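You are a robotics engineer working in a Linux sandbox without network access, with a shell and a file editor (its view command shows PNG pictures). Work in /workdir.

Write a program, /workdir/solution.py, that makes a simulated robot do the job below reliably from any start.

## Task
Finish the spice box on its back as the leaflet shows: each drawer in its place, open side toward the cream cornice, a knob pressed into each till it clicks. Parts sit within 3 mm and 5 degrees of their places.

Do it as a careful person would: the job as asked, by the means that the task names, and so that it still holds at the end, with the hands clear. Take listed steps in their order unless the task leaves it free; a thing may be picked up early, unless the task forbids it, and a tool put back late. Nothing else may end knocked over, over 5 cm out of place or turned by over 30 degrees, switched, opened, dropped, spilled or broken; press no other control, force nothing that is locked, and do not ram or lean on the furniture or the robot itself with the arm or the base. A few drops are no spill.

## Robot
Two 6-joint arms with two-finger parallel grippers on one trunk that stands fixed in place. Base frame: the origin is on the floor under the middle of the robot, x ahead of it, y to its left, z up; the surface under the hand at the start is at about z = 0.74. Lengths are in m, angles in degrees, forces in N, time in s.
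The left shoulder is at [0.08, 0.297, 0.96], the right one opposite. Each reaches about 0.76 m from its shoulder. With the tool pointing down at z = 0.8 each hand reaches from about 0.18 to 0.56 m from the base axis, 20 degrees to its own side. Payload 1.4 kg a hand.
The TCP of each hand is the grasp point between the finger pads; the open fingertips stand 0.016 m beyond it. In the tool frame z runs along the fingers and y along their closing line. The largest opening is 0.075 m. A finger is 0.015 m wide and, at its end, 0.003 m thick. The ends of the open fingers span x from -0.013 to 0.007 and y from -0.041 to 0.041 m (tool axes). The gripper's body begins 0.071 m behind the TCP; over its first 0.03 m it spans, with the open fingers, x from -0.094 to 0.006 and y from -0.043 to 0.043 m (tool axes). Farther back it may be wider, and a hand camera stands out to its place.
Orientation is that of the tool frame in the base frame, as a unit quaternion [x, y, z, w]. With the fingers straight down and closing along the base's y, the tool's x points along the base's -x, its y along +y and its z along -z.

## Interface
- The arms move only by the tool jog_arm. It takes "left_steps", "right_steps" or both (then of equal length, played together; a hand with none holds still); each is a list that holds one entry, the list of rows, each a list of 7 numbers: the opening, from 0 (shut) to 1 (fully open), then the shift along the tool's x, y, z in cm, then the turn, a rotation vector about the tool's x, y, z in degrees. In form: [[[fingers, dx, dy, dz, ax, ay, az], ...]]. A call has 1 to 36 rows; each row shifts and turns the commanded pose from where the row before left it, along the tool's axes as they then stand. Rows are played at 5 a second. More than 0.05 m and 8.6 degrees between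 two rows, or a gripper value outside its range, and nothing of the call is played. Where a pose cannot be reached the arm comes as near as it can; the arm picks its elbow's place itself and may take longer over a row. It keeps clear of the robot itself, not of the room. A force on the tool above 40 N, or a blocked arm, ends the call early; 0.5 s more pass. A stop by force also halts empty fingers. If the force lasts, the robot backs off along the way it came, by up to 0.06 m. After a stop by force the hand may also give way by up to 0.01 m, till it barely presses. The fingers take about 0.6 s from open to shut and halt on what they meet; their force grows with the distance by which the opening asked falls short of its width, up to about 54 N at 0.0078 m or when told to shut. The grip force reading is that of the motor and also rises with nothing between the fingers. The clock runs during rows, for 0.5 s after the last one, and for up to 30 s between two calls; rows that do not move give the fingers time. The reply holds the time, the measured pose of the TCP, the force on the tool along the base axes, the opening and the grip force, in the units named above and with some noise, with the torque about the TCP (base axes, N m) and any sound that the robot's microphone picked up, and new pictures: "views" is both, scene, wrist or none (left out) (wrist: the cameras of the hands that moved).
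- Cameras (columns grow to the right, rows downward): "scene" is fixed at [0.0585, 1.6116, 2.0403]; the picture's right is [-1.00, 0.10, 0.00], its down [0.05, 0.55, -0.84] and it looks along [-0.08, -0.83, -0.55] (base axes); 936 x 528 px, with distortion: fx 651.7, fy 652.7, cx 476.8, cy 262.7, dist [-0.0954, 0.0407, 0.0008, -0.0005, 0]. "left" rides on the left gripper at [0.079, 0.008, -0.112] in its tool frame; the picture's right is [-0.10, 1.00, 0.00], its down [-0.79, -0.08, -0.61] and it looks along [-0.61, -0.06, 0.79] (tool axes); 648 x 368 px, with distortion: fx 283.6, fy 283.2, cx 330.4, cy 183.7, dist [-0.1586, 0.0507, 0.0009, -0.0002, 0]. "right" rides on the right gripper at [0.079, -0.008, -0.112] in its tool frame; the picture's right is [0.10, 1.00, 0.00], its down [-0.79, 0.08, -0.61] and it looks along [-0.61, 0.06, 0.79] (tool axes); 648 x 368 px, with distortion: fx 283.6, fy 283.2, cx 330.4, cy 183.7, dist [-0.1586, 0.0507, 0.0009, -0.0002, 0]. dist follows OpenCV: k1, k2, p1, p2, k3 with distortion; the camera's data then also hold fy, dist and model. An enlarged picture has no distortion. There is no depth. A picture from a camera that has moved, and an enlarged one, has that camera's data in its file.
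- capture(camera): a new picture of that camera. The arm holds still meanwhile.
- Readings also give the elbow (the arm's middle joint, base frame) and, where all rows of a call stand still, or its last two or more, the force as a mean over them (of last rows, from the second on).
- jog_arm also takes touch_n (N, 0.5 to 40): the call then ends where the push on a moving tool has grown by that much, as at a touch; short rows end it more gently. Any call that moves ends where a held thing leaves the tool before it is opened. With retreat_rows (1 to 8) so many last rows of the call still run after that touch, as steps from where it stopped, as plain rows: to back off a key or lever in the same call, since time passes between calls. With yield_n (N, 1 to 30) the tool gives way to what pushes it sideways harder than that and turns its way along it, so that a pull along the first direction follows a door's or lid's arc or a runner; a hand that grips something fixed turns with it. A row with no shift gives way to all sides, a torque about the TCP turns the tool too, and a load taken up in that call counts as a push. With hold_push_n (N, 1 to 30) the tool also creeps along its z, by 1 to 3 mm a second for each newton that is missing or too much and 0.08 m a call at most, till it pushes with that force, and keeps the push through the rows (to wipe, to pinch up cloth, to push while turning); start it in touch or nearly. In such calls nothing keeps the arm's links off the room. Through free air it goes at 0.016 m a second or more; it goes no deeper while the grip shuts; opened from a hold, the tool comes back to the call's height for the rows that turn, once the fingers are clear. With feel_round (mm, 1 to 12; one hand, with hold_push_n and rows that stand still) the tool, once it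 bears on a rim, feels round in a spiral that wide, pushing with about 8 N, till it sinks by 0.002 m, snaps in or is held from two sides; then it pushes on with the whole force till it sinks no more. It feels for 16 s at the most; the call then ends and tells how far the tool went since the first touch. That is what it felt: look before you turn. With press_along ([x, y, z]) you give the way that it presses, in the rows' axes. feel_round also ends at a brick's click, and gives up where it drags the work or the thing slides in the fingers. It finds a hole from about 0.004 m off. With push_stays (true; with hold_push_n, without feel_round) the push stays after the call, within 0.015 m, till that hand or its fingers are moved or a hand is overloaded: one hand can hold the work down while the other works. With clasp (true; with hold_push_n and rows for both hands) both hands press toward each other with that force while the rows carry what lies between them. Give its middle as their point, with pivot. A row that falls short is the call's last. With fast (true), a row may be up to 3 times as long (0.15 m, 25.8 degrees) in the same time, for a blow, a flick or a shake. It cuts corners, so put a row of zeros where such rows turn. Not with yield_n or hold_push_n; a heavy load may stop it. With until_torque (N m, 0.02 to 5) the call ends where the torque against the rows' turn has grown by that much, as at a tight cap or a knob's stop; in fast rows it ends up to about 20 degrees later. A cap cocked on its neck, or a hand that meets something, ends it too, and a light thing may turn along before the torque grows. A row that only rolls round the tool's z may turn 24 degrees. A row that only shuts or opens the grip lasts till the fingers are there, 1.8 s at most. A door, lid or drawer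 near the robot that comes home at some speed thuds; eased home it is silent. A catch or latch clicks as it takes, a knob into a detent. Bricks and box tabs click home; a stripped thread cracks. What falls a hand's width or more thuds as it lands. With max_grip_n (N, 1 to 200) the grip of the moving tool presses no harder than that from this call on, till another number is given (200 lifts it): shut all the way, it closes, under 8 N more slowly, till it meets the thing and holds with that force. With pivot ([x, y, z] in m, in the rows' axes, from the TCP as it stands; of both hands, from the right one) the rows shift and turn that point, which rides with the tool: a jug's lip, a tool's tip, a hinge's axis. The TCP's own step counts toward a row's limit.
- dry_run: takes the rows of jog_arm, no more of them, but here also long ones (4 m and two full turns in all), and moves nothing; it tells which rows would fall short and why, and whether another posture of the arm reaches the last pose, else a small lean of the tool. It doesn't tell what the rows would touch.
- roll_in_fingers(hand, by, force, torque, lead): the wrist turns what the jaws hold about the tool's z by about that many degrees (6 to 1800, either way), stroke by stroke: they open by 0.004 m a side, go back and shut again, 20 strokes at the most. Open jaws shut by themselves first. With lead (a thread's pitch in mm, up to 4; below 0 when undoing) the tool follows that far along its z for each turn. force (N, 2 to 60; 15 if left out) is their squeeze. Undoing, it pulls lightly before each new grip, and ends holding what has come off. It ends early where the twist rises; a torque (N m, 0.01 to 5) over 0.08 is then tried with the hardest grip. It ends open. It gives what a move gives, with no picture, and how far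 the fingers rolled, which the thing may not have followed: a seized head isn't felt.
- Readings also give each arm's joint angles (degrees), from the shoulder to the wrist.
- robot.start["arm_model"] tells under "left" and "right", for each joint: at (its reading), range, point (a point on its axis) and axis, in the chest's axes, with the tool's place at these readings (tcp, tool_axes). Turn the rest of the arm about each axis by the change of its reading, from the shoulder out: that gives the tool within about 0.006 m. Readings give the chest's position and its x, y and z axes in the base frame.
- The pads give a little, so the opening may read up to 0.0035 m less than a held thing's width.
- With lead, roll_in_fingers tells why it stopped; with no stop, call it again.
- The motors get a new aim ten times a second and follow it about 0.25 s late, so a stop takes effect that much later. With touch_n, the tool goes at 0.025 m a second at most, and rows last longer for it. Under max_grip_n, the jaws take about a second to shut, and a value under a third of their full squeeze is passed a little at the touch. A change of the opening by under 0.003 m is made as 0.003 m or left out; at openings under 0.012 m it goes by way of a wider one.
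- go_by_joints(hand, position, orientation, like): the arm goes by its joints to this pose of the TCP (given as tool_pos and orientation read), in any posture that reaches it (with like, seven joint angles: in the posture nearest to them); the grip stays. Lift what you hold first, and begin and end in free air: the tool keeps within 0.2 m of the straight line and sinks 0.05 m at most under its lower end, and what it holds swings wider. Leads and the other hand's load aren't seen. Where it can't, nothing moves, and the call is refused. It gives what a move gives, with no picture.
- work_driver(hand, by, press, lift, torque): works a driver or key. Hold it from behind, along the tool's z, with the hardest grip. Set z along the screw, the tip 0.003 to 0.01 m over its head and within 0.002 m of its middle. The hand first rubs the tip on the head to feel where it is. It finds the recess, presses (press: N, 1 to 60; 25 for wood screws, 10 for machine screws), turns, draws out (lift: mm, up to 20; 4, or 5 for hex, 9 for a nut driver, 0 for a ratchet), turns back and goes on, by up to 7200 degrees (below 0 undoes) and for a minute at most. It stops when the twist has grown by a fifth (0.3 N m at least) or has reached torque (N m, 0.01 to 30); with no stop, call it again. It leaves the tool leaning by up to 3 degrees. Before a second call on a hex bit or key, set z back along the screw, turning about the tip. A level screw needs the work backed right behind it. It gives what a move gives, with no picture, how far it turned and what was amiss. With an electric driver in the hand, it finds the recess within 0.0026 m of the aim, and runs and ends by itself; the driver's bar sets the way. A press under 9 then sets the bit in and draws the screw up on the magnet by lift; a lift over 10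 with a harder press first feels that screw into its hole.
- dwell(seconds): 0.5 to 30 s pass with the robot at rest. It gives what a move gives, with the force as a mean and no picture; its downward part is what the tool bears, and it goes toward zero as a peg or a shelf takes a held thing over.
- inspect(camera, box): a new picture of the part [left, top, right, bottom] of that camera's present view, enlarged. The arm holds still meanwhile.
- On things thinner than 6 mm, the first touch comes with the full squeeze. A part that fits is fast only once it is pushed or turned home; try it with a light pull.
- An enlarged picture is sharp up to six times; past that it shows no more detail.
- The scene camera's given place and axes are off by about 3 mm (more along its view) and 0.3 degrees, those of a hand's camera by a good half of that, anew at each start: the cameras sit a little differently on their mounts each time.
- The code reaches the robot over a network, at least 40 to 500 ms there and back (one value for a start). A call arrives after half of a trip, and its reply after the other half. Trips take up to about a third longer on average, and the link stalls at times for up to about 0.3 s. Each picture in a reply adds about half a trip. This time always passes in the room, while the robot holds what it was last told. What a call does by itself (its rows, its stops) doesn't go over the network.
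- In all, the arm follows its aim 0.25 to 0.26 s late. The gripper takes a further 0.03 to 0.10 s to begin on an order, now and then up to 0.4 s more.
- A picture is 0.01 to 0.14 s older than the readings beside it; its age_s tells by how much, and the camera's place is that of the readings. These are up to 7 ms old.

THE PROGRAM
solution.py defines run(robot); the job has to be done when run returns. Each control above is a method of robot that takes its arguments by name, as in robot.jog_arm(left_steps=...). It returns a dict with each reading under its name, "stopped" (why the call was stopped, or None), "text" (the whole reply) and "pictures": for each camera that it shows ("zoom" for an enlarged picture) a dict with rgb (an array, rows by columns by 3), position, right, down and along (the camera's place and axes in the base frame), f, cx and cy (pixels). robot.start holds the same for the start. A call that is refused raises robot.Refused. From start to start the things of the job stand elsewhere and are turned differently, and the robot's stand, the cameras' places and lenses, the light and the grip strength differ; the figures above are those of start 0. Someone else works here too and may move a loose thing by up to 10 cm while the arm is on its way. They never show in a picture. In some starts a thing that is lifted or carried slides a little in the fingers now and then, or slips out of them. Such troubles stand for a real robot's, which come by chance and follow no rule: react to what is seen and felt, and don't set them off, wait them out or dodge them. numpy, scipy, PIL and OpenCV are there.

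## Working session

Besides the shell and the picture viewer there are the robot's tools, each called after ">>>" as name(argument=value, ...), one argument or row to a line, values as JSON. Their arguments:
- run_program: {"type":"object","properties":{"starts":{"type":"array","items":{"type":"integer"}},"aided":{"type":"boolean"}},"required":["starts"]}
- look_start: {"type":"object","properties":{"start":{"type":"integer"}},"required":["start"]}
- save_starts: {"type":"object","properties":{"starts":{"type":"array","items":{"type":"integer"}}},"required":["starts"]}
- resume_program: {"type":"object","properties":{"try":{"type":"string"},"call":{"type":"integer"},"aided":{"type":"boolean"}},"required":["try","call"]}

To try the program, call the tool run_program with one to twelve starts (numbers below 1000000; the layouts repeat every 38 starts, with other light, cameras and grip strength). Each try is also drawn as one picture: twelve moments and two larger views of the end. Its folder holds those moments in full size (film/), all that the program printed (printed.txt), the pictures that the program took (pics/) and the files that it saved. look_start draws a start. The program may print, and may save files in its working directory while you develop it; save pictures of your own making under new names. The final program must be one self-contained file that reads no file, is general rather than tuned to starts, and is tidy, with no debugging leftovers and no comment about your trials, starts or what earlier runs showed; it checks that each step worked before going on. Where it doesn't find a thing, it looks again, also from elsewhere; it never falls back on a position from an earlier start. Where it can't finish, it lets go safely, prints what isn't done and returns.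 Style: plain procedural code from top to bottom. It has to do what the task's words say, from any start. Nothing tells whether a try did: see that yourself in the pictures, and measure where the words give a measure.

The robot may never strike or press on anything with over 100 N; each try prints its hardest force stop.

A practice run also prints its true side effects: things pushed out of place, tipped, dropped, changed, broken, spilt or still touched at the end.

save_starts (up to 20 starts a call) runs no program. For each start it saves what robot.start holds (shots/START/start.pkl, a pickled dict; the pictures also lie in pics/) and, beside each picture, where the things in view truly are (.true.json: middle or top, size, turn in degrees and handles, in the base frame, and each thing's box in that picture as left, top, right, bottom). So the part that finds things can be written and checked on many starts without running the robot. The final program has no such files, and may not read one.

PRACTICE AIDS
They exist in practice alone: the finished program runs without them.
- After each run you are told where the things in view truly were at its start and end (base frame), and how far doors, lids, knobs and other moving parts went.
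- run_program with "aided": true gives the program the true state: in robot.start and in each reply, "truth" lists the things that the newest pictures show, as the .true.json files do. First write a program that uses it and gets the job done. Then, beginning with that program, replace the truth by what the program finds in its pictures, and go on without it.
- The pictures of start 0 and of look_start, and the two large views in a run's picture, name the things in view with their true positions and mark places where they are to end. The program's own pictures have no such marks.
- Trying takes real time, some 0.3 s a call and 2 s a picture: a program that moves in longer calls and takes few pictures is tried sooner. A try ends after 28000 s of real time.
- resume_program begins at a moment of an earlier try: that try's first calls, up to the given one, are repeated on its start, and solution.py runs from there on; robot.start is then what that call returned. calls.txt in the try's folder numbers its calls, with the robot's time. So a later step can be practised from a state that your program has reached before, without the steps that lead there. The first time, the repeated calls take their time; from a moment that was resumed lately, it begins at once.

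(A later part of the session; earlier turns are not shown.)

>>> run_program(
  starts=[3,5,19,24,4,7,0,18],
  aided=true,
)

```text
start 3: the program ran to its end; ended at 2167 s after 851 calls; force stops 0; side effects: none; picture: runs/026_start3/film.png
truly, at the start (base frame, m): blue spice drawer middle [0.527, -0.257, 0.784], turned 33.0 degrees; teal spice drawer middle [0.428, 0.352, 0.775], turned 70.0 degrees; green spice drawer middle [0.35, -0.41, 0.784], turned 29.0 degrees; yellow spice drawer middle [0.475, 0.251, 0.784], turned 16.0 degrees; purple spice drawer middle [0.319, -0.318, 0.784], turned 132.0 degrees; orange spice drawer middle [0.573, 0.21, 0.784], turned -80.0 degrees; cream spice drawer middle [0.519, 0.125, 0.784], turned -176.0 degrees; wooden peg knob middle [0.489, 0.34, 0.749], turned 110.0 degrees; wooden peg knob middle [0.446, -0.253, 0.758], turned -121.0 degrees; wooden peg knob middle [0.341, 0.13, 0.758], turned 96.0 degrees; wooden peg knob middle [0.452, 0.122, 0.758], turned -121.0 degrees; wooden peg knob middle [0.289, 0.157, 0.758], turned -90.0 degrees; wooden peg knob middle [0.484, -0.334, 0.758], turned -24.0 degrees; wooden peg knob middle [0.505, -0.419, 0.758], turned -142.0 degrees; spice box middle [0.478, -0.078, 0.791], turned -90.0 degrees; spice box work board middle [0.435, -0.078, 0.75], turned -90.0 degrees
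truly, at the end (base frame, m): blue spice drawer middle [0.493, 0.005, 0.79], turned -90.0 degrees; teal spice drawer middle [0.492, -0.05, 0.79], turned -90.0 degrees; green spice drawer middle [0.492, -0.106, 0.79], turned -90.0 degrees; yellow spice drawer middle [0.492, -0.16, 0.79], turned -90.0 degrees; purple spice drawer middle [0.437, -0.005, 0.79], turned -90.0 degrees; orange spice drawer middle [0.437, -0.078, 0.79], turned -90.0 degrees; cream spice drawer middle [0.437, -0.151, 0.79], turned -90.0 degrees; wooden peg knob middle [0.493, 0.005, 0.831], turned 28.0 degrees; wooden peg knob middle [0.437, -0.151, 0.831], turned -91.0 degrees; wooden peg knob middle [0.437, -0.078, 0.831], turned 122.0 degrees; wooden peg knob middle [0.492, -0.05, 0.831], turned 148.0 degrees; wooden peg knob middle [0.437, -0.005, 0.831], turned 62.0 degrees; wooden peg knob middle [0.492, -0.16, 0.831], turned -87.0 degrees; wooden peg knob middle [0.492, -0.106, 0.831], turned -141.0 degrees
851 2166.5 428 MB 106 s cpu

start 5: the program ran to its end; ended at 2244 s after 1043 calls; force stops 0; side effects: none; picture: runs/026_start5/film.png
truly, at the start (base frame, m): blue spice drawer middle [0.267, -0.396, 0.784], turned -14.0 degrees; teal spice drawer middle [0.543, 0.012, 0.784], turned -46.0 degrees; green spice drawer middle [0.489, -0.468, 0.784], turned 120.0 degrees; yellow spice drawer middle [0.468, 0.269, 0.763], turned 15.0 degrees; purple spice drawer middle [0.405, -0.389, 0.784], turned 24.0 degrees; orange spice drawer middle [0.512, 0.124, 0.784], turned 90.0 degrees; cream spice drawer middle [0.337, 0.105, 0.784], turned 105.0 degrees; wooden peg knob middle [0.384, -0.018, 0.758], turned -90.0 degrees; wooden peg knob middle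 [0.234, 0.16, 0.758], turned -94.0 degrees; wooden peg knob middle [0.224, -0.104, 0.758], turned -81.0 degrees; wooden peg knob middle [0.386, -0.448, 0.758], turned 0.0 degrees; wooden peg knob middle [0.387, -0.328, 0.758], turned 65.0 degrees; wooden peg knob middle [0.368, -0.505, 0.758], turned 170.0 degrees; wooden peg knob middle [0.238, -0.479, 0.758], turned 68.0 degrees; spice box middle [0.428, -0.178, 0.791], turned -90.0 degrees; spice box work board middle [0.385, -0.178, 0.75], turned -90.0 degrees
truly, at the end (base frame, m): blue spice drawer middle [0.443, -0.097, 0.79], turned -90.0 degrees; teal spice drawer middle [0.443, -0.151, 0.79], turned -90.0 degrees; green spice drawer middle [0.442, -0.206, 0.79], turned -90.0 degrees; yellow spice drawer middle [0.442, -0.261, 0.79], turned -90.0 degrees; purple spice drawer middle [0.389, -0.106, 0.79], turned -90.0 degrees; orange spice drawer middle [0.387, -0.178, 0.79], turned -90.0 degrees; cream spice drawer middle [0.387, -0.252, 0.79], turned -90.0 degrees; wooden peg knob middle [0.443, -0.151, 0.831], turned 142.0 degrees; wooden peg knob middle [0.387, -0.252, 0.831], turned 58.0 degrees; wooden peg knob middle [0.389, -0.106, 0.831], turned -163.0 degrees; wooden peg knob middle [0.442, -0.261, 0.831], turned -103.0 degrees; wooden peg knob middle [0.443, -0.097, 0.831], turned 110.0 degrees; wooden peg knob middle [0.442, -0.206, 0.831], turned -163.0 degrees; wooden peg knob middle [0.387, -0.178, 0.831], turned -147.0 degrees; spice box middle [0.428, -0.178, 0.791], turned -90.0 degrees
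1043 2244.1 426 MB 148 s cpu

start 19: the program ran to its end; ended at 1853 s after 750 calls; force stops 0; side effects: none; picture: runs/026_start19/film.png
truly, at the start (base frame, m): blue spice drawer middle [0.372, -0.393, 0.784], turned 151.0 degrees; teal spice drawer middle [0.433, 0.27, 0.784], turned 166.0 degrees; green spice drawer middle [0.384, -0.216, 0.784], turned 92.0 degrees; yellow spice drawer middle [0.203, 0.329, 0.784], turned 81.0 degrees; purple spice drawer middle [0.215, -0.24, 0.784], turned -53.0 degrees; orange spice drawer middle [0.305, 0.154, 0.784], turned -117.0 degrees; cream spice drawer middle [0.329, 0.357, 0.784], turned -65.0 degrees; wooden peg knob middle [0.486, 0.32, 0.758], turned 69.0 degrees; wooden peg knob middle [0.451, 0.131, 0.758], turned 127.0 degrees; wooden peg knob middle [0.25, -0.032, 0.758], turned 109.0 degrees; wooden peg knob middle [0.259, -0.355, 0.758], turned -77.0 degrees; wooden peg knob middle [0.209, -0.306, 0.758], turned -166.0 degrees; wooden peg knob middle [0.181, -0.035, 0.758], turned -158.0 degrees; spice box middle [0.378, -0.028, 0.791], turned -90.0 degrees; spice box work board middle [0.335, -0.028, 0.75], turned -90.0 degrees; spice box leaflet middle [0.69, -0.005, 0.873], turned -103.0 degrees
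truly, at the end (base frame, m): blue spice drawer middle [0.389, 0.054, 0.79], turned -90.0 degrees; teal spice drawer middle [0.39, -0.001, 0.79], turned -90.0 degrees; green spice drawer middle [0.391, -0.056, 0.79], turned -90.0 degrees; yellow spice drawer middle [0.391, -0.112, 0.79], turned -90.0 degrees; purple spice drawer middle [0.335, 0.044, 0.79], turned -90.0 degrees; orange spice drawer middle [0.335, -0.029, 0.79], turned -90.0 degrees; cream spice drawer middle [0.336, -0.103, 0.79], turned -90.0 degrees; wooden peg knob middle [0.391, -0.056, 0.831], turned 123.0 degrees; wooden peg knob middle [0.389, 0.054, 0.831], turned 149.0 degrees; wooden peg knob middle [0.335, -0.029, 0.831], turned 142.0 degrees; wooden peg knob middle [0.391, -0.112, 0.831], turned -164.0 degrees; wooden peg knob middle [0.39, -0.001, 0.831], turned -152.0 degrees; wooden peg knob middle [0.336, -0.103, 0.831], turned 154.0 degrees
750 1852.5 429 MB 165 s cpu

start 24: the program ran to its end; ended at 2162 s after 868 calls; force stops 0; side effects: none; picture: runs/026_start24/film.png
truly, at the start (base frame, m): blue spice drawer middle [0.264, -0.222, 0.784], turned 169.0 degrees; teal spice drawer middle [0.273, 0.278, 0.784], turned 101.0 degrees; green spice drawer middle [0.315, -0.423, 0.784], turned -78.0 degrees; yellow spice drawer middle [0.42, 0.335, 0.784], turned -50.0 degrees; purple spice drawer middle [0.264, -0.301, 0.784], turned 79.0 degrees; orange spice drawer middle [0.476, 0.218, 0.784], turned 21.0 degrees; cream spice drawer middle [0.293, 0.367, 0.784], turned 150.0 degrees; wooden peg knob middle [0.177, -0.116, 0.758], turned 155.0 degrees; wooden peg knob middle [0.432, 0.127, 0.758], turned -143.0 degrees; wooden peg knob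 middle [0.389, 0.13, 0.758], turned 124.0 degrees; wooden peg knob middle [0.193, -0.016, 0.758], turned 85.0 degrees; wooden peg knob middle [0.212, -0.233, 0.758], turned -70.0 degrees; wooden peg knob middle [0.219, 0.19, 0.758], turned 70.0 degrees; wooden peg knob middle [0.417, -0.186, 0.758], turned 6.0 degrees; spice box middle [0.378, -0.028, 0.791], turned -90.0 degrees; spice box work board middle [0.335, -0.028, 0.75], turned -90.0 degrees
truly, at the end (base frame, m): blue spice drawer middle [0.391, 0.055, 0.79], turned -90.0 degrees; teal spice drawer middle [0.392, 0.0, 0.79], turned -90.0 degrees; green spice drawer middle [0.392, -0.055, 0.79], turned -90.0 degrees; yellow spice drawer middle [0.392, -0.111, 0.79], turned -90.0 degrees; purple spice drawer middle [0.336, 0.045, 0.79], turned -90.0 degrees; orange spice drawer middle [0.336, -0.028, 0.79], turned -90.0 degrees; cream spice drawer middle [0.337, -0.102, 0.79], turned -90.0 degrees; wooden peg knob middle [0.336, -0.028, 0.831], turned -123.0 degrees; wooden peg knob middle [0.391, 0.055, 0.831], turned 165.0 degrees; wooden peg knob middle [0.392, -0.055, 0.831], turned 123.0 degrees; wooden peg knob middle [0.336, 0.045, 0.831], turned -123.0 degrees; wooden peg knob middle [0.337, -0.102, 0.831], turned 94.0 degrees; wooden peg knob middle [0.392, 0.0, 0.831], turned 165.0 degrees; wooden peg knob middle [0.392, -0.111, 0.831], turned 107.0 degrees
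868 2161.4 440 MB 159 s cpu

start 4: the program ran to its end; ended at 2415 s after 887 calls; force stops 0; side effects: none; picture: runs/026_start4/film.png
truly, at the start (base frame, m): blue spice drawer middle [0.389, -0.541, 0.784], turned -146.0 degrees; teal spice drawer middle [0.462, 0.024, 0.784], turned -155.0 degrees; green spice drawer middle [0.33, -0.438, 0.784], turned 35.0 degrees; yellow spice drawer middle [0.218, 0.201, 0.784], turned 117.0 degrees; purple spice drawer middle [0.419, -0.46, 0.784], turned 162.0 degrees; orange spice drawer middle [0.406, 0.176, 0.784], turned 75.0 degrees; cream spice drawer middle [0.225, 0.067, 0.784], turned -90.0 degrees; wooden peg knob middle [0.31, 0.158, 0.758], turned -136.0 degrees; wooden peg knob middle [0.355, 0.027, 0.758], turned 123.0 degrees; wooden peg knob middle [0.185, -0.349, 0.758], turned -168.0 degrees; wooden peg knob middle [0.265, -0.146, 0.758], turned 93.0 degrees; wooden peg knob middle [0.233, -0.401, 0.758], turned -175.0 degrees; wooden peg knob middle [0.189, -0.298, 0.758], turned 120.0 degrees; spice box middle [0.378, -0.178, 0.791], turned -90.0 degrees; spice box work board middle [0.335, -0.178, 0.75], turned -90.0 degrees; spice box leaflet middle [0.651, -0.133, 0.873], turned -85.0 degrees
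truly, at the end (base frame, m): blue spice drawer middle [0.39, -0.095, 0.79], turned -90.0 degrees; teal spice drawer middle [0.39, -0.15, 0.79], turned -90.0 degrees; green spice drawer middle [0.391, -0.204, 0.79], turned -90.0 degrees; yellow spice drawer middle [0.391, -0.259, 0.79], turned -90.0 degrees; purple spice drawer middle [0.335, -0.105, 0.79], turned -90.0 degrees; orange spice drawer middle [0.335, -0.178, 0.79], turned -89.0 degrees; cream spice drawer middle [0.337, -0.251, 0.79], turned -89.0 degrees; wooden peg knob middle [0.39, -0.095, 0.831], turned 123.0 degrees; wooden peg knob middle [0.391, -0.259, 0.831], turned -83.0 degrees; wooden peg knob middle [0.493, -0.092, 0.758], turned 42.0 degrees; wooden peg knob middle [0.335, -0.105, 0.831], turned -135.0 degrees; wooden peg knob middle [0.391, -0.204, 0.831], turned 130.0 degrees; wooden peg knob middle [0.39, -0.15, 0.831], turned -165.0 degrees; wooden peg knob middle [0.335, -0.178, 0.831], turned -133.0 degrees
Not done: the cream drawer has no knob.
887 2415.1 429 MB 262 s cpu

start 7: the program ran to its end; ended at 2385 s after 833 calls; force stops 0; side effects: none; picture: runs/026_start7/film.png
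truly, at the start (base frame, m): blue spice drawer middle [0.529, -0.349, 0.784], turned -175.0 degrees; teal spice drawer middle [0.553, 0.17, 0.784], turned 150.0 degrees; green spice drawer middle [0.471, -0.541, 0.784], turned -78.0 degrees; yellow spice drawer middle [0.408, 0.255, 0.775], turned 179.0 degrees; purple spice drawer middle [0.326, -0.466, 0.784], turned 66.0 degrees; orange spice drawer middle [0.423, 0.119, 0.784], turned -27.0 degrees; cream spice drawer middle [0.29, 0.18, 0.784], turned 97.0 degrees; wooden peg knob middle [0.466, 0.23, 0.752], turned 106.0 degrees; wooden peg knob middle [0.31, 0.066, 0.758], turned 86.0 degrees; wooden peg knob middle [0.524, -0.023, 0.758], turned -68.0 degrees; wooden peg knob middle [0.303, 0.01, 0.758], turned 107.0 degrees; wooden peg knob middle [0.292, -0.06, 0.758], turned 109.0 degrees; wooden peg knob middle [0.291, -0.1, 0.76], turned 155.0 degrees; wooden peg knob middle [0.359, -0.105, 0.758], turned 151.0 degrees; spice box middle [0.478, -0.178, 0.791], turned -90.0 degrees; spice box work board middle [0.435, -0.178, 0.75], turned -90.0 degrees
truly, at the end (base frame, m): blue spice drawer middle [0.492, -0.095, 0.79], turned -90.0 degrees; teal spice drawer middle [0.492, -0.149, 0.79], turned -90.0 degrees; green spice drawer middle [0.492, -0.204, 0.79], turned -90.0 degrees; yellow spice drawer middle [0.493, -0.26, 0.79], turned -90.0 degrees; purple spice drawer middle [0.437, -0.104, 0.79], turned -90.0 degrees; orange spice drawer middle [0.438, -0.177, 0.79], turned -90.0 degrees; cream spice drawer middle [0.438, -0.251, 0.79], turned -90.0 degrees; wooden peg knob middle [0.492, -0.095, 0.831], turned 125.0 degrees; wooden peg knob middle [0.437, -0.104, 0.831], turned 140.0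 degrees; wooden peg knob middle [0.492, -0.149, 0.831], turned 140.0 degrees; wooden peg knob middle [0.493, -0.26, 0.831], turned -77.0 degrees; wooden peg knob middle [0.438, -0.177, 0.831], turned 143.0 degrees; wooden peg knob middle [0.438, -0.251, 0.831], turned -160.0 degrees; wooden peg knob middle [0.492, -0.204, 0.831], turned -123.0 degrees
833 2384.7 418 MB 138 s cpu

start 0: the program ran to its end; ended at 1961 s after 774 calls; force stops 0; side effects: none; picture: runs/026_start0/film.png
truly, at the start (base frame, m): blue spice drawer middle [0.513, -0.213, 0.784], turned 69.0 degrees; teal spice drawer middle [0.48, 0.268, 0.784], turned -45.0 degrees; green spice drawer middle [0.368, -0.373, 0.784], turned 26.0 degrees; yellow spice drawer middle [0.573, 0.351, 0.784], turned -43.0 degrees; purple spice drawer middle [0.556, -0.333, 0.784], turned -22.0 degrees; orange spice drawer middle [0.443, 0.402, 0.78], turned -66.0 degrees; cream spice drawer middle [0.362, 0.286, 0.784], turned 87.0 degrees; wooden peg knob middle [0.428, 0.194, 0.758], turned 61.0 degrees; wooden peg knob middle [0.341, -0.087, 0.758], turned -117.0 degrees; wooden peg knob middle [0.373, 0.158, 0.758], turned 23.0 degrees; wooden peg knob middle [0.326, -0.128, 0.758], turned -146.0 degrees; wooden peg knob middle [0.697, -0.024, 0.749], turned -167.0 degrees; wooden peg knob middle [0.556, 0.118, 0.758], turned -82.0 degrees; wooden peg knob middle [0.63, -0.239, 0.758], turned -8.0 degrees; spice box middle [0.528, -0.028, 0.791], turned -90.0 degrees; spice box work board middle [0.485, -0.028, 0.75], turned -90.0 degrees
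truly, at the end (base frame, m): blue spice drawer middle [0.542, 0.054, 0.79], turned -90.0 degrees; teal spice drawer middle [0.542, -0.001, 0.79], turned -90.0 degrees; green spice drawer middle [0.542, -0.056, 0.79], turned -90.0 degrees; yellow spice drawer middle [0.542, -0.111, 0.79], turned -90.0 degrees; purple spice drawer middle [0.487, 0.045, 0.79], turned -90.0 degrees; orange spice drawer middle [0.487, -0.028, 0.79], turned -90.0 degrees; cream spice drawer middle [0.486, -0.101, 0.79], turned -90.0 degrees; wooden peg knob middle [0.487, 0.045, 0.831], turned 75.0 degrees; wooden peg knob middle [0.542, -0.056, 0.831], turned -178.0 degrees; wooden peg knob middle [0.542, -0.001, 0.831], turned -135.0 degrees; wooden peg knob middle [0.487, -0.028, 0.831], turned -164.0 degrees; wooden peg knob middle [0.542, -0.111, 0.831], turned -41.0 degrees; wooden peg knob middle [0.542, 0.054, 0.831], turned 178.0 degrees; wooden peg knob middle [0.486, -0.101, 0.831], turned -63.0 degrees
774 1960.9 429 MB 98 s cpu

start 18: the program ran to its end; ended at 2471 s after 932 calls; force stops 0; side effects: none; picture: runs/026_start18/film.png
truly, at the start (base frame, m): blue spice drawer middle [0.542, -0.211, 0.784], turned 112.0 degrees; teal spice drawer middle [0.503, 0.138, 0.784], turned 91.0 degrees; green spice drawer middle [0.445, -0.337, 0.784], turned -42.0 degrees; yellow spice drawer middle [0.428, 0.423, 0.763], turned -17.0 degrees; purple spice drawer middle [0.322, -0.228, 0.784], turned 76.0 degrees; orange spice drawer middle [0.429, 0.265, 0.784], turned -61.0 degrees; cream spice drawer middle [0.31, 0.368, 0.784], turned -126.0 degrees; wooden peg knob middle [0.234, 0.028, 0.758], turned 63.0 degrees; wooden peg knob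 middle [0.596, -0.057, 0.749], turned -131.0 degrees; wooden peg knob middle [0.259, 0.302, 0.758], turned 95.0 degrees; wooden peg knob middle [0.35, 0.257, 0.758], turned 90.0 degrees; wooden peg knob middle [0.21, -0.266, 0.749], turned 171.0 degrees; wooden peg knob middle [0.251, 0.175, 0.758], turned -76.0 degrees; wooden peg knob middle [0.288, -0.304, 0.758], turned -4.0 degrees; spice box middle [0.428, -0.028, 0.791], turned -90.0 degrees; spice box work board middle [0.385, -0.028, 0.75], turned -90.0 degrees
truly, at the end (base frame, m): blue spice drawer middle [0.44, 0.054, 0.79], turned -90.0 degrees; teal spice drawer middle [0.441, 0.0, 0.79], turned -90.0 degrees; green spice drawer middle [0.442, -0.056, 0.79], turned -90.0 degrees; yellow spice drawer middle [0.442, -0.111, 0.79], turned -90.0 degrees; purple spice drawer middle [0.386, 0.045, 0.79], turned -90.0 degrees; orange spice drawer middle [0.386, -0.028, 0.79], turned -89.0 degrees; cream spice drawer middle [0.386, -0.102, 0.79], turned -90.0 degrees; wooden peg knob middle [0.386, -0.102, 0.831], turned 124.0 degrees; wooden peg knob middle [0.44, 0.054, 0.831], turned -110.0 degrees; wooden peg knob middle [0.441, 0.0, 0.831], turned -167.0 degrees; wooden peg knob middle [0.442, -0.111, 0.831], turned 110.0 degrees; wooden peg knob middle [0.21, -0.266, 0.749], turned 171.0 degrees; wooden peg knob middle [0.386, 0.045, 0.831], turned 63.0 degrees; wooden peg knob middle [0.442, -0.056, 0.831], turned 122.0 degrees
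Not done: the orange drawer has no knob.
932 2471.4 421 MB 128 s cpu
```

```bash
cd /workdir; cp -r src src_026; for s in 3 5 19 24 4 7 0 18; do echo "=== $s"; grep -E "RESULT|LOST|NUDGE|BOX MOVED|!|REFUSED|no entry|tight" runs/026_start$s/log.txt | cut -c1-150 | grep -v "heard: a snap\|heard: click\|snap" | awk '{printf "%s; ", $0} END {print ""}' | sed 's/  */ /g' | cut -c1-2600; done
```

```text
=== 3
[116] RESULT blue True 294.0; [149] RESULT teal True 368.9; [193] RESULT green True 463.6; [251] RESULT yellow True 602.2; [289] RESULT purple True 681.6; [327] RESULT orange True 773.0; [354] tight route 0.01294912592770706 -0.00046706385910511017; [357] RESULT cream True 846.7; [414] tight route 0.018579207211732868 0.016420792788267136; [428] RESULT knob True 1031.0; [479] RESULT knob True 1163.8; [495] BOX MOVED [-0. 0. -0.25 -2.78 -1.67 0. ]; [535] BOX MOVED [ 0. 0. 0.2 1.77 2. -0. ]; [672] RESULT knob True 1668.0; [711] RESULT knob True 1780.5; [768] RESULT knob True 1932.6; [813] RESULT knob True 2057.7; [850] RESULT knob True 2159.0; 
=== 5
[106] RESULT blue True 236.8; [146] RESULT teal True 342.9; [179] RESULT green True 432.0; [208] tight route 0.026372480988502506 0.008627519011497498; [221] tight route 0.03177069624885917 0.003229303751140833; [222] ! right stopped in row 6 (right hand): the held thing left the tool; the commanded pose is now the measured one stopped in row 6 (right hand); [294] RESULT yellow True 706.3; [298] LOST purple; [349] RESULT purple True 822.2; [406] RESULT orange True 934.3; [439] RESULT cream True 1004.0; [564] RESULT knob True 1217.8; [605] RESULT knob True 1327.1; [666] RESULT knob True 1468.3; [712] RESULT knob True 1588.8; [787] RESULT knob True 1773.2; [889] RESULT knob True 1983.8; [1042] RESULT knob True 2238.2; 
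=== 19
[42] tight route 0.8685527181625367 -0.8335527181625366; [105] RESULT blue True 259.8; [134] RESULT teal True 337.6; [139] LOST green; [174] RESULT green True 436.6; [214] RESULT purple True 520.3; [248] RESULT orange True 620.9; [279] RESULT cream True 687.3; [288] BOX MOVED [ 0. -0. -0.32 3.02 1.3 -0. ]; [294] BOX MOVED [-0. 0. -0.06 -2.36 0.84 -0. ]; [372] RESULT yellow True 925.6; [389] BOX MOVED [ 0. 0. -0.35 0.49 -2.68 0. ]; [438] RESULT knob True 1081.3; [466] tight route 0.01650885105133057 0.018491148948669434; [479] RESULT knob True 1172.8; [524] RESULT knob True 1304.9; [585] RESULT knob True 1455.1; [648] RESULT knob True 1601.5; [685] RESULT knob True 1688.0; [749] RESULT knob True 1847.8; 
=== 24
[115] RESULT blue True 293.3; [147] RESULT teal True 375.9; [177] RESULT green True 442.8; [205] RESULT yellow True 513.9; [238] RESULT purple True 585.2; [268] RESULT orange True 653.7; [314] RESULT cream True 760.4; [367] RESULT knob True 870.6; [514] RESULT knob True 1238.8; [613] RESULT knob True 1475.1; [666] RESULT knob True 1613.7; [740] RESULT knob True 1821.1; [802] RESULT knob True 1998.4; [804] LOST knob; [867] RESULT knob True 2156.1; 
=== 4
[138] RESULT blue True 346.2; [176] RESULT teal True 447.5; [219] RESULT green True 553.0; [256] RESULT yellow True 647.5; [285] RESULT purple True 727.1; [299] BOX MOVED [ 0. -0. -0.56 2.66 1.03 0. ]; [313] RESULT orange True 796.4; [346] RESULT cream True 891.5; [348] LOST knob; [356] LOST knob; [366] LOST knob; [376] LOST knob; [386] LOST knob; [396] LOST knob; [406] LOST knob; [414] LOST knob; [414] RESULT knob False 1094.9; [455] RESULT knob True 1211.5; [495] RESULT knob True 1341.1; [577] RESULT knob True 1575.8; [693] tight route 0.01707473009824753 0.017925269901752472; [740] RESULT knob True 2012.0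; [793] RESULT knob True 2138.2; [850] RESULT knob True 2284.7; [858] LOST knob; [866] LOST knob; [870] LOST knob; [878] LOST knob; [886] LOST knob; [886] RESULT knob False 2407.7; [886] RESULT knob False 2407.7; 
=== 7
[111] RESULT blue True 315.7; [160] RESULT teal True 455.2; [205] RESULT green True 560.1; [274] RESULT yellow True 750.7; [298] RESULT purple True 812.8; [335] RESULT orange True 925.2; [364] RESULT cream True 998.5; [398] BOX MOVED [ 0. 0. -0.02 -1.46 2.2 -0. ]; [406] RESULT knob True 1126.2; [510] RESULT knob True 1443.3; [524] tight route 0.044454535320401195 -0.009454535320401192; [534] LOST knob; [536] BOX MOVED [-0. 0. -0.53 1.37 -4.49 -0. ]; [576] RESULT knob True 1645.8; [630] RESULT knob True 1794.0; [671] RESULT knob True 1928.4; [759] BOX MOVED [ 0. 0. 0.56 -0.76 3.01 -0. ]; [770] RESULT knob True 2196.3; [832] RESULT knob True 2379.7; 
=== 0
[140] RESULT blue True 346.6; [172] RESULT teal True 433.1; [198] RESULT green True 491.3; [251] RESULT yellow True 639.9; [284] RESULT purple True 727.1; [340] RESULT orange True 865.4; [394] RESULT cream True 990.9; [455] RESULT knob True 1156.5; [498] RESULT knob True 1275.0; [513] tight route 0.04952357415109873 -0.014523574151098728; [544] RESULT knob True 1393.0; [591] RESULT knob True 1516.3; [646] RESULT knob True 1650.1; [678] BOX MOVED [ 0. 0. -0.7 0.33 -2.48 0. ]; [733] RESULT knob True 1861.3; [745] BOX MOVED [ 0. 0. 1.29 1.15 3.86 -0. ]; [773] RESULT knob True 1954.8; 
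=== 18
[98] RESULT blue True 247.1; [130] RESULT teal True 338.3; [159] RESULT green True 416.1; [166] tight route 0.011857708767056468 0.023142291232943535; [214] RESULT yellow True 558.4; [263] RESULT purple True 682.6; [294] RESULT orange True 766.8; [325] RESULT cream True 833.0; [419] RESULT knob True 1078.5; [583] RESULT knob True 1519.9; [686] RESULT knob True 1811.0; [728] RESULT knob True 1923.0; [857] RESULT knob True 2253.6; [931] RESULT knob True 2466.2; [931] RESULT knob False 2466.2; [931] RESULT knob False 2466.2; [931] RESULT knob False 2466.2; 
```

View /workdir/runs/026_start19/film.png

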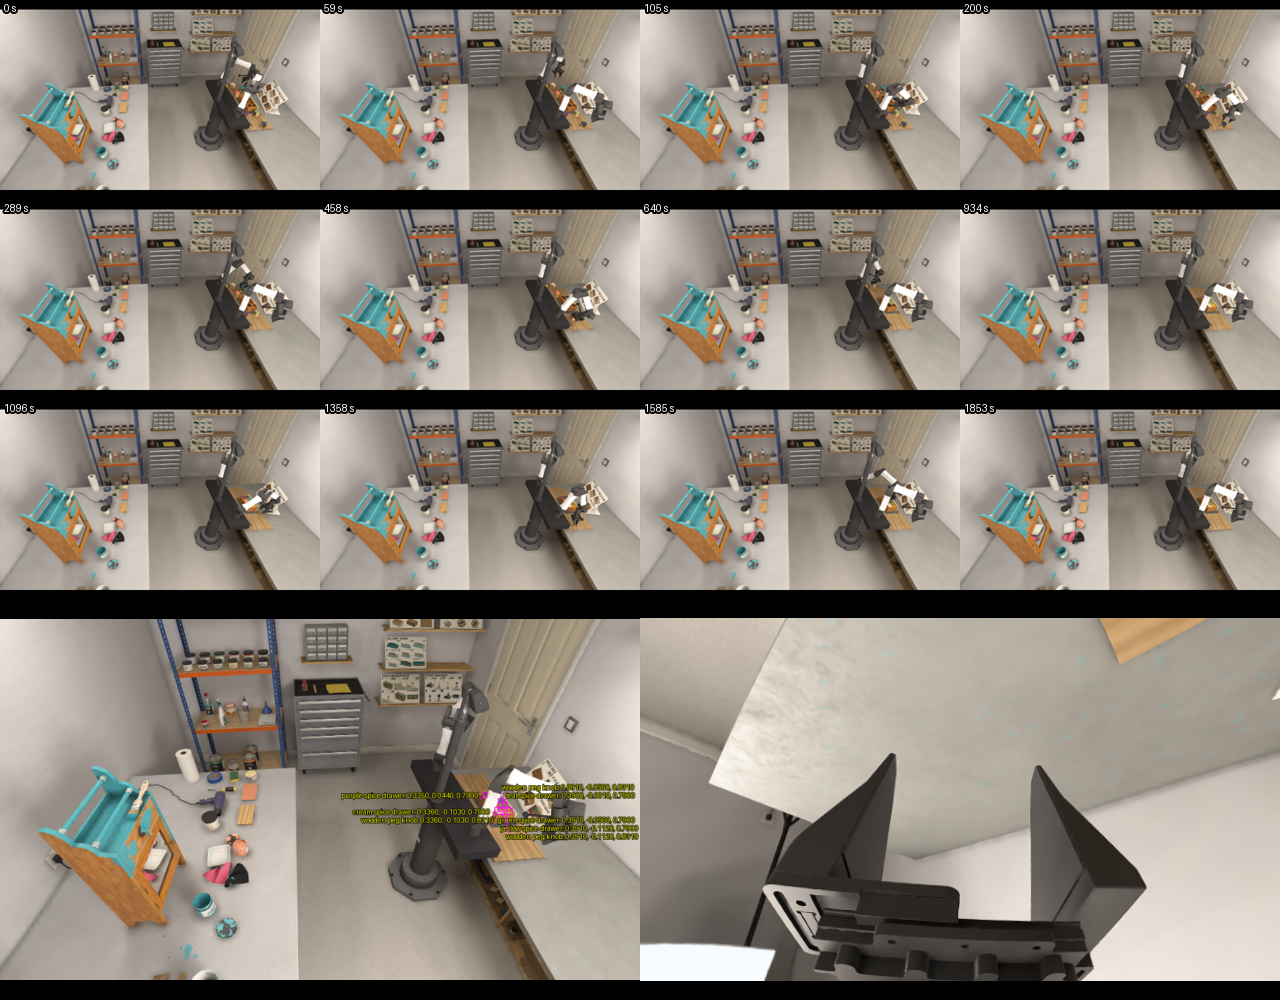

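```bash
cd /workdir; sed -n '/^\[346\] RESULT/,/^\[376\]/p' runs/026_start4/log.txt | cut -c1-220 | grep -v "anchor" | head -70; cat dev/v1.py; ls runs/026_start19/s | tail -5
```

```text
[346] RESULT cream True 891.5
[346] DUMP d346
[346] MOVE knob right cost 1.28 to yellow [123.34  84.64 -65.09] [ 27.5 -82.5  14.5] tilt 12.0 62.0 True 891.5
[348]   see knob zoom 3.0 hits 45 share 0.52 [-0.18 -1.66 -2.24 -1.87  1.82 -4.99] [127.3   87.15 -68.2 ]
[348]   LOST knob
[354]    spot [ -6. 198. -66.] 0.145 0.67 142 [ -5.68 195.79 -67.09] [-0.02 -0.98  0.19]
[354]    spot [-102.   28.  -66.] 0.137 0.62 174 [-101.9    25.72  -64.1 ] [-0.49 -0.83  0.25]
[354]    spot [126.  84. -66.] 0.128 0.62 192 [122.23  83.29 -65.51] [-0.96 -0.14  0.25]
[354]    spot [-174. -160.  -66.] 0.101 0.67 48 [-175.59 -167.2   -68.49] [ 0.15 -0.6  -0.79]
[354]    spot [-176. -126.  -66.] 0.092 0.61 84 [-175.72 -129.29  -67.41] [-0.01 -0.9   0.44]
[354]    spot [-126. -216.  -66.] 0.088 0.68 48 [-126.9  -214.12  -61.55] [-0.1   0.52  0.85]
[354]    spot [   6.5 -103.5   10. ] 0.100 0.43 34 [ 13.1  -83.12  11.57] [-0.56  0.75  0.36]
[354]    spot [ 26.5 -81.5  10. ] 0.100 0.60 31 [ 27.55 -83.81  12.2 ] [0.36 0.79 0.5 ]
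[354] MOVE knob right cost 1.33 to yellow [122.23  83.29 -65.51] [ 27.5 -82.5  14.5] tilt 12.0 63.0 True 915.4
[356]   see knob zoom 3.0 hits 37 share 0.43 [ 0.14 -0.82 -2.02 -0.29  1.94 -4.47] [126.15  85.84 -66.92]
[356]   LOST knob
[362]    spot [ -6. 198. -66.] 0.148 0.62 116 [ -4.28 197.53 -71.01] [ 0.02 -0.97  0.23]
[362]    spot [-50. 332. -66.] 0.112 0.68 92 [-48.34 337.73 -63.94] [ 0.14 -0.85  0.5 ]
[362]    spot [130.  84. -66.] 0.092 0.56 166 [121.42  82.94 -65.2 ] [-0.92 -0.23  0.32]
[362]    spot [   6.5 -103.5   10. ] 0.100 0.00 0 [   6.5 -103.5   10.6] [-0.97  0.    0.24]
[362]    spot [ 26.5 -81.5  10. ] 0.100 0.31 42 [  41.51 -102.88   12.93] [-0.75 -0.6   0.29]
[364]   see knob zoom 2.7 hits 105 share 0.77 [-5.87 -2.72 -0.07  0.61  1.16 -4.67] [125.56  85.26 -66.25]
[364] MOVE knob right cost 1.28 to yellow [125.56  85.26 -66.25] [ 27.5 -82.5  14.5] tilt 12.0 63.0 True 950.6
[366]   see knob zoom 3.0 hits 44 share 0.51 [ 0.56 -1.3  -2.   -2.49  0.37 -0.92] [125.75  85.66 -68.89]
[366]   LOST knob
[372]    spot [124.  84. -66.] 0.108 0.72 62 [125.5   83.89 -71.06] [-0.12  0.03 -0.99]
[372]    spot [   6.5 -103.5   10. ] 0.100 0.39 91 [  6.99 -91.26   0.3 ] [0.26 0.96 0.1 ]
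[372]    spot [ 26.5 -81.5  10. ] 0.100 0.41 52 [ 37.82 -88.15  -0.67] [0.14 0.91 0.38]
[374]   see knob zoom 2.9 hits 111 share 0.83 [ 7.52 98.75 -6.2   0.89  2.47 -4.62] [125.15  86.23 -66.31]
[374] MOVE knob right cost 1.27 to yellow [125.15  86.23 -66.31] [ 27.5 -82.5  14.5] tilt 12.0 62.0 True 979.7
[376]   see knob zoom 3.0 hits 44 share 0.50 [-0.4  -1.86 -0.   -1.44 -1.05 -0.43] [125.35  85.2  -67.81]
from show import *
run=sys.argv[1]; ids=[int(a) for a in sys.argv[2:]]
tile([label(load_shot(run,n).rgb,n) for n in ids],2 if len(ids)<7 else 3)
0723.pkl
0727.pkl
0738.pkl
0741.pkl
0749.pkl
```

```bash
cd /workdir/dev; cat show.py | head -40; python3 v1.py ../runs/026_start4 348 364 366 376; cp ../v/a.png ../v/a1.png 2>/dev/null || ls v; python3 v1.py ../runs/026_start19 727 738 741 749
```

```text
import sys; sys.path.insert(0,'/workdir')
from solution import *
def tile(ims,cols,path='/workdir/v/a.png',scale=1):
    ims=[cv2.resize(i,None,fx=scale,fy=scale,interpolation=cv2.INTER_AREA) if scale!=1 else i for i in ims]
    h=max(i.shape[0] for i in ims); w=max(i.shape[1] for i in ims); G=np.zeros((-(-len(ims)//cols)*h,cols*w,3),np.uint8)
    for k,i in enumerate(ims): G[k//cols*h:k//cols*h+i.shape[0],k%cols*w:k%cols*w+i.shape[1]]=i
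    cv2.imwrite(path,G[...,::-1])
def load_shot(run,n):
    d=pickle.load(open(f'{run}/s/{n:04d}.pkl','rb')); s=SimpleNamespace(**d); s.rgb=cv2.imdecode(s.rgb,-1); s.free=cv2.imdecode(s.free,-1)
    s.tone=cv2.GaussianBlur(np.sqrt(s.rgb.astype(np.float32)/255),(0,0),0.7*s.grain); s.id=n; return s
def label(im,t):
    im=im.copy(); cv2.putText(im,str(t),(4,14),0,0.5,(255,255,0),1); return im
def dots(im,uv,c=(0,255,255)):
    for u in uv: cv2.circle(im,tuple(np.round(u).astype(int).tolist()),1,c,-1)
    return im
import glob,json
def truth(start):
    th={}
    for f in glob.glob(f'/workdir/shots/{start%38}/pics/*.true.json'):
        for t in json.load(open(f))['things']: th[(t['name'],tuple(t['centre']))]=t
    b=np.array([t for t in th.values() if t['name']=='spice box'][0]['centre'])-[0.013,0,-0.034]
    return [dict(t,centre=np.array(t['centre'])-b) for t in th.values()],b
def fresh(job):
    job.drawers=[SimpleNamespace(name=n,shape=NARROW if x>0 else WIDE,pose=None,done=False) for n,(x,y) in CELLS.items()]
    job.knobs=[SimpleNamespace(name='knob',shape=KNOB,pose=None,done=False) for _ in range(7)]
    job.leaflet=shift((0.16,0,TABLE))
    for a in job.arms: a.board_tint=board_tint([s for s in job.shots if s.arm is a])
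def compare(job,st):
    th,b=truth(st)
    for d in job.drawers:
        t=[t for t in th if d.name in t['name']][0]
        if d.pose is None: print(d.name,'LOST'); continue
        e=(middle(d)-t['centre'])/MM; dy=(np.arctan2(d.pose[1,0],d.pose[0,0])/DEG-t['yaw']-90+180)%360-180
        print(f" {d.name}:{length(e):.1f} {dy:.0f}",d.votes,'' if side_known(d) else '?',f"t{t['tilt']}" if t['tilt'] else '',end='')
    print()
    for k in job.knobs:
        if k.pose is None: print(' LOST',end=''); continue
        c=carried(k.pose,np.array([0,0,-.009])); t=min([t for t in th if 'knob' in t['name']],key=lambda t:length(t['centre']-c))
        print((c-t['centre'])/MM,f"{(np.arctan2(k.pose[1,2],k.pose[0,2])/DEG-t['yaw'])%360:.0f} {np.arccos(k.pose[2,2])/DEG:.0f};",end='')
    print()
```

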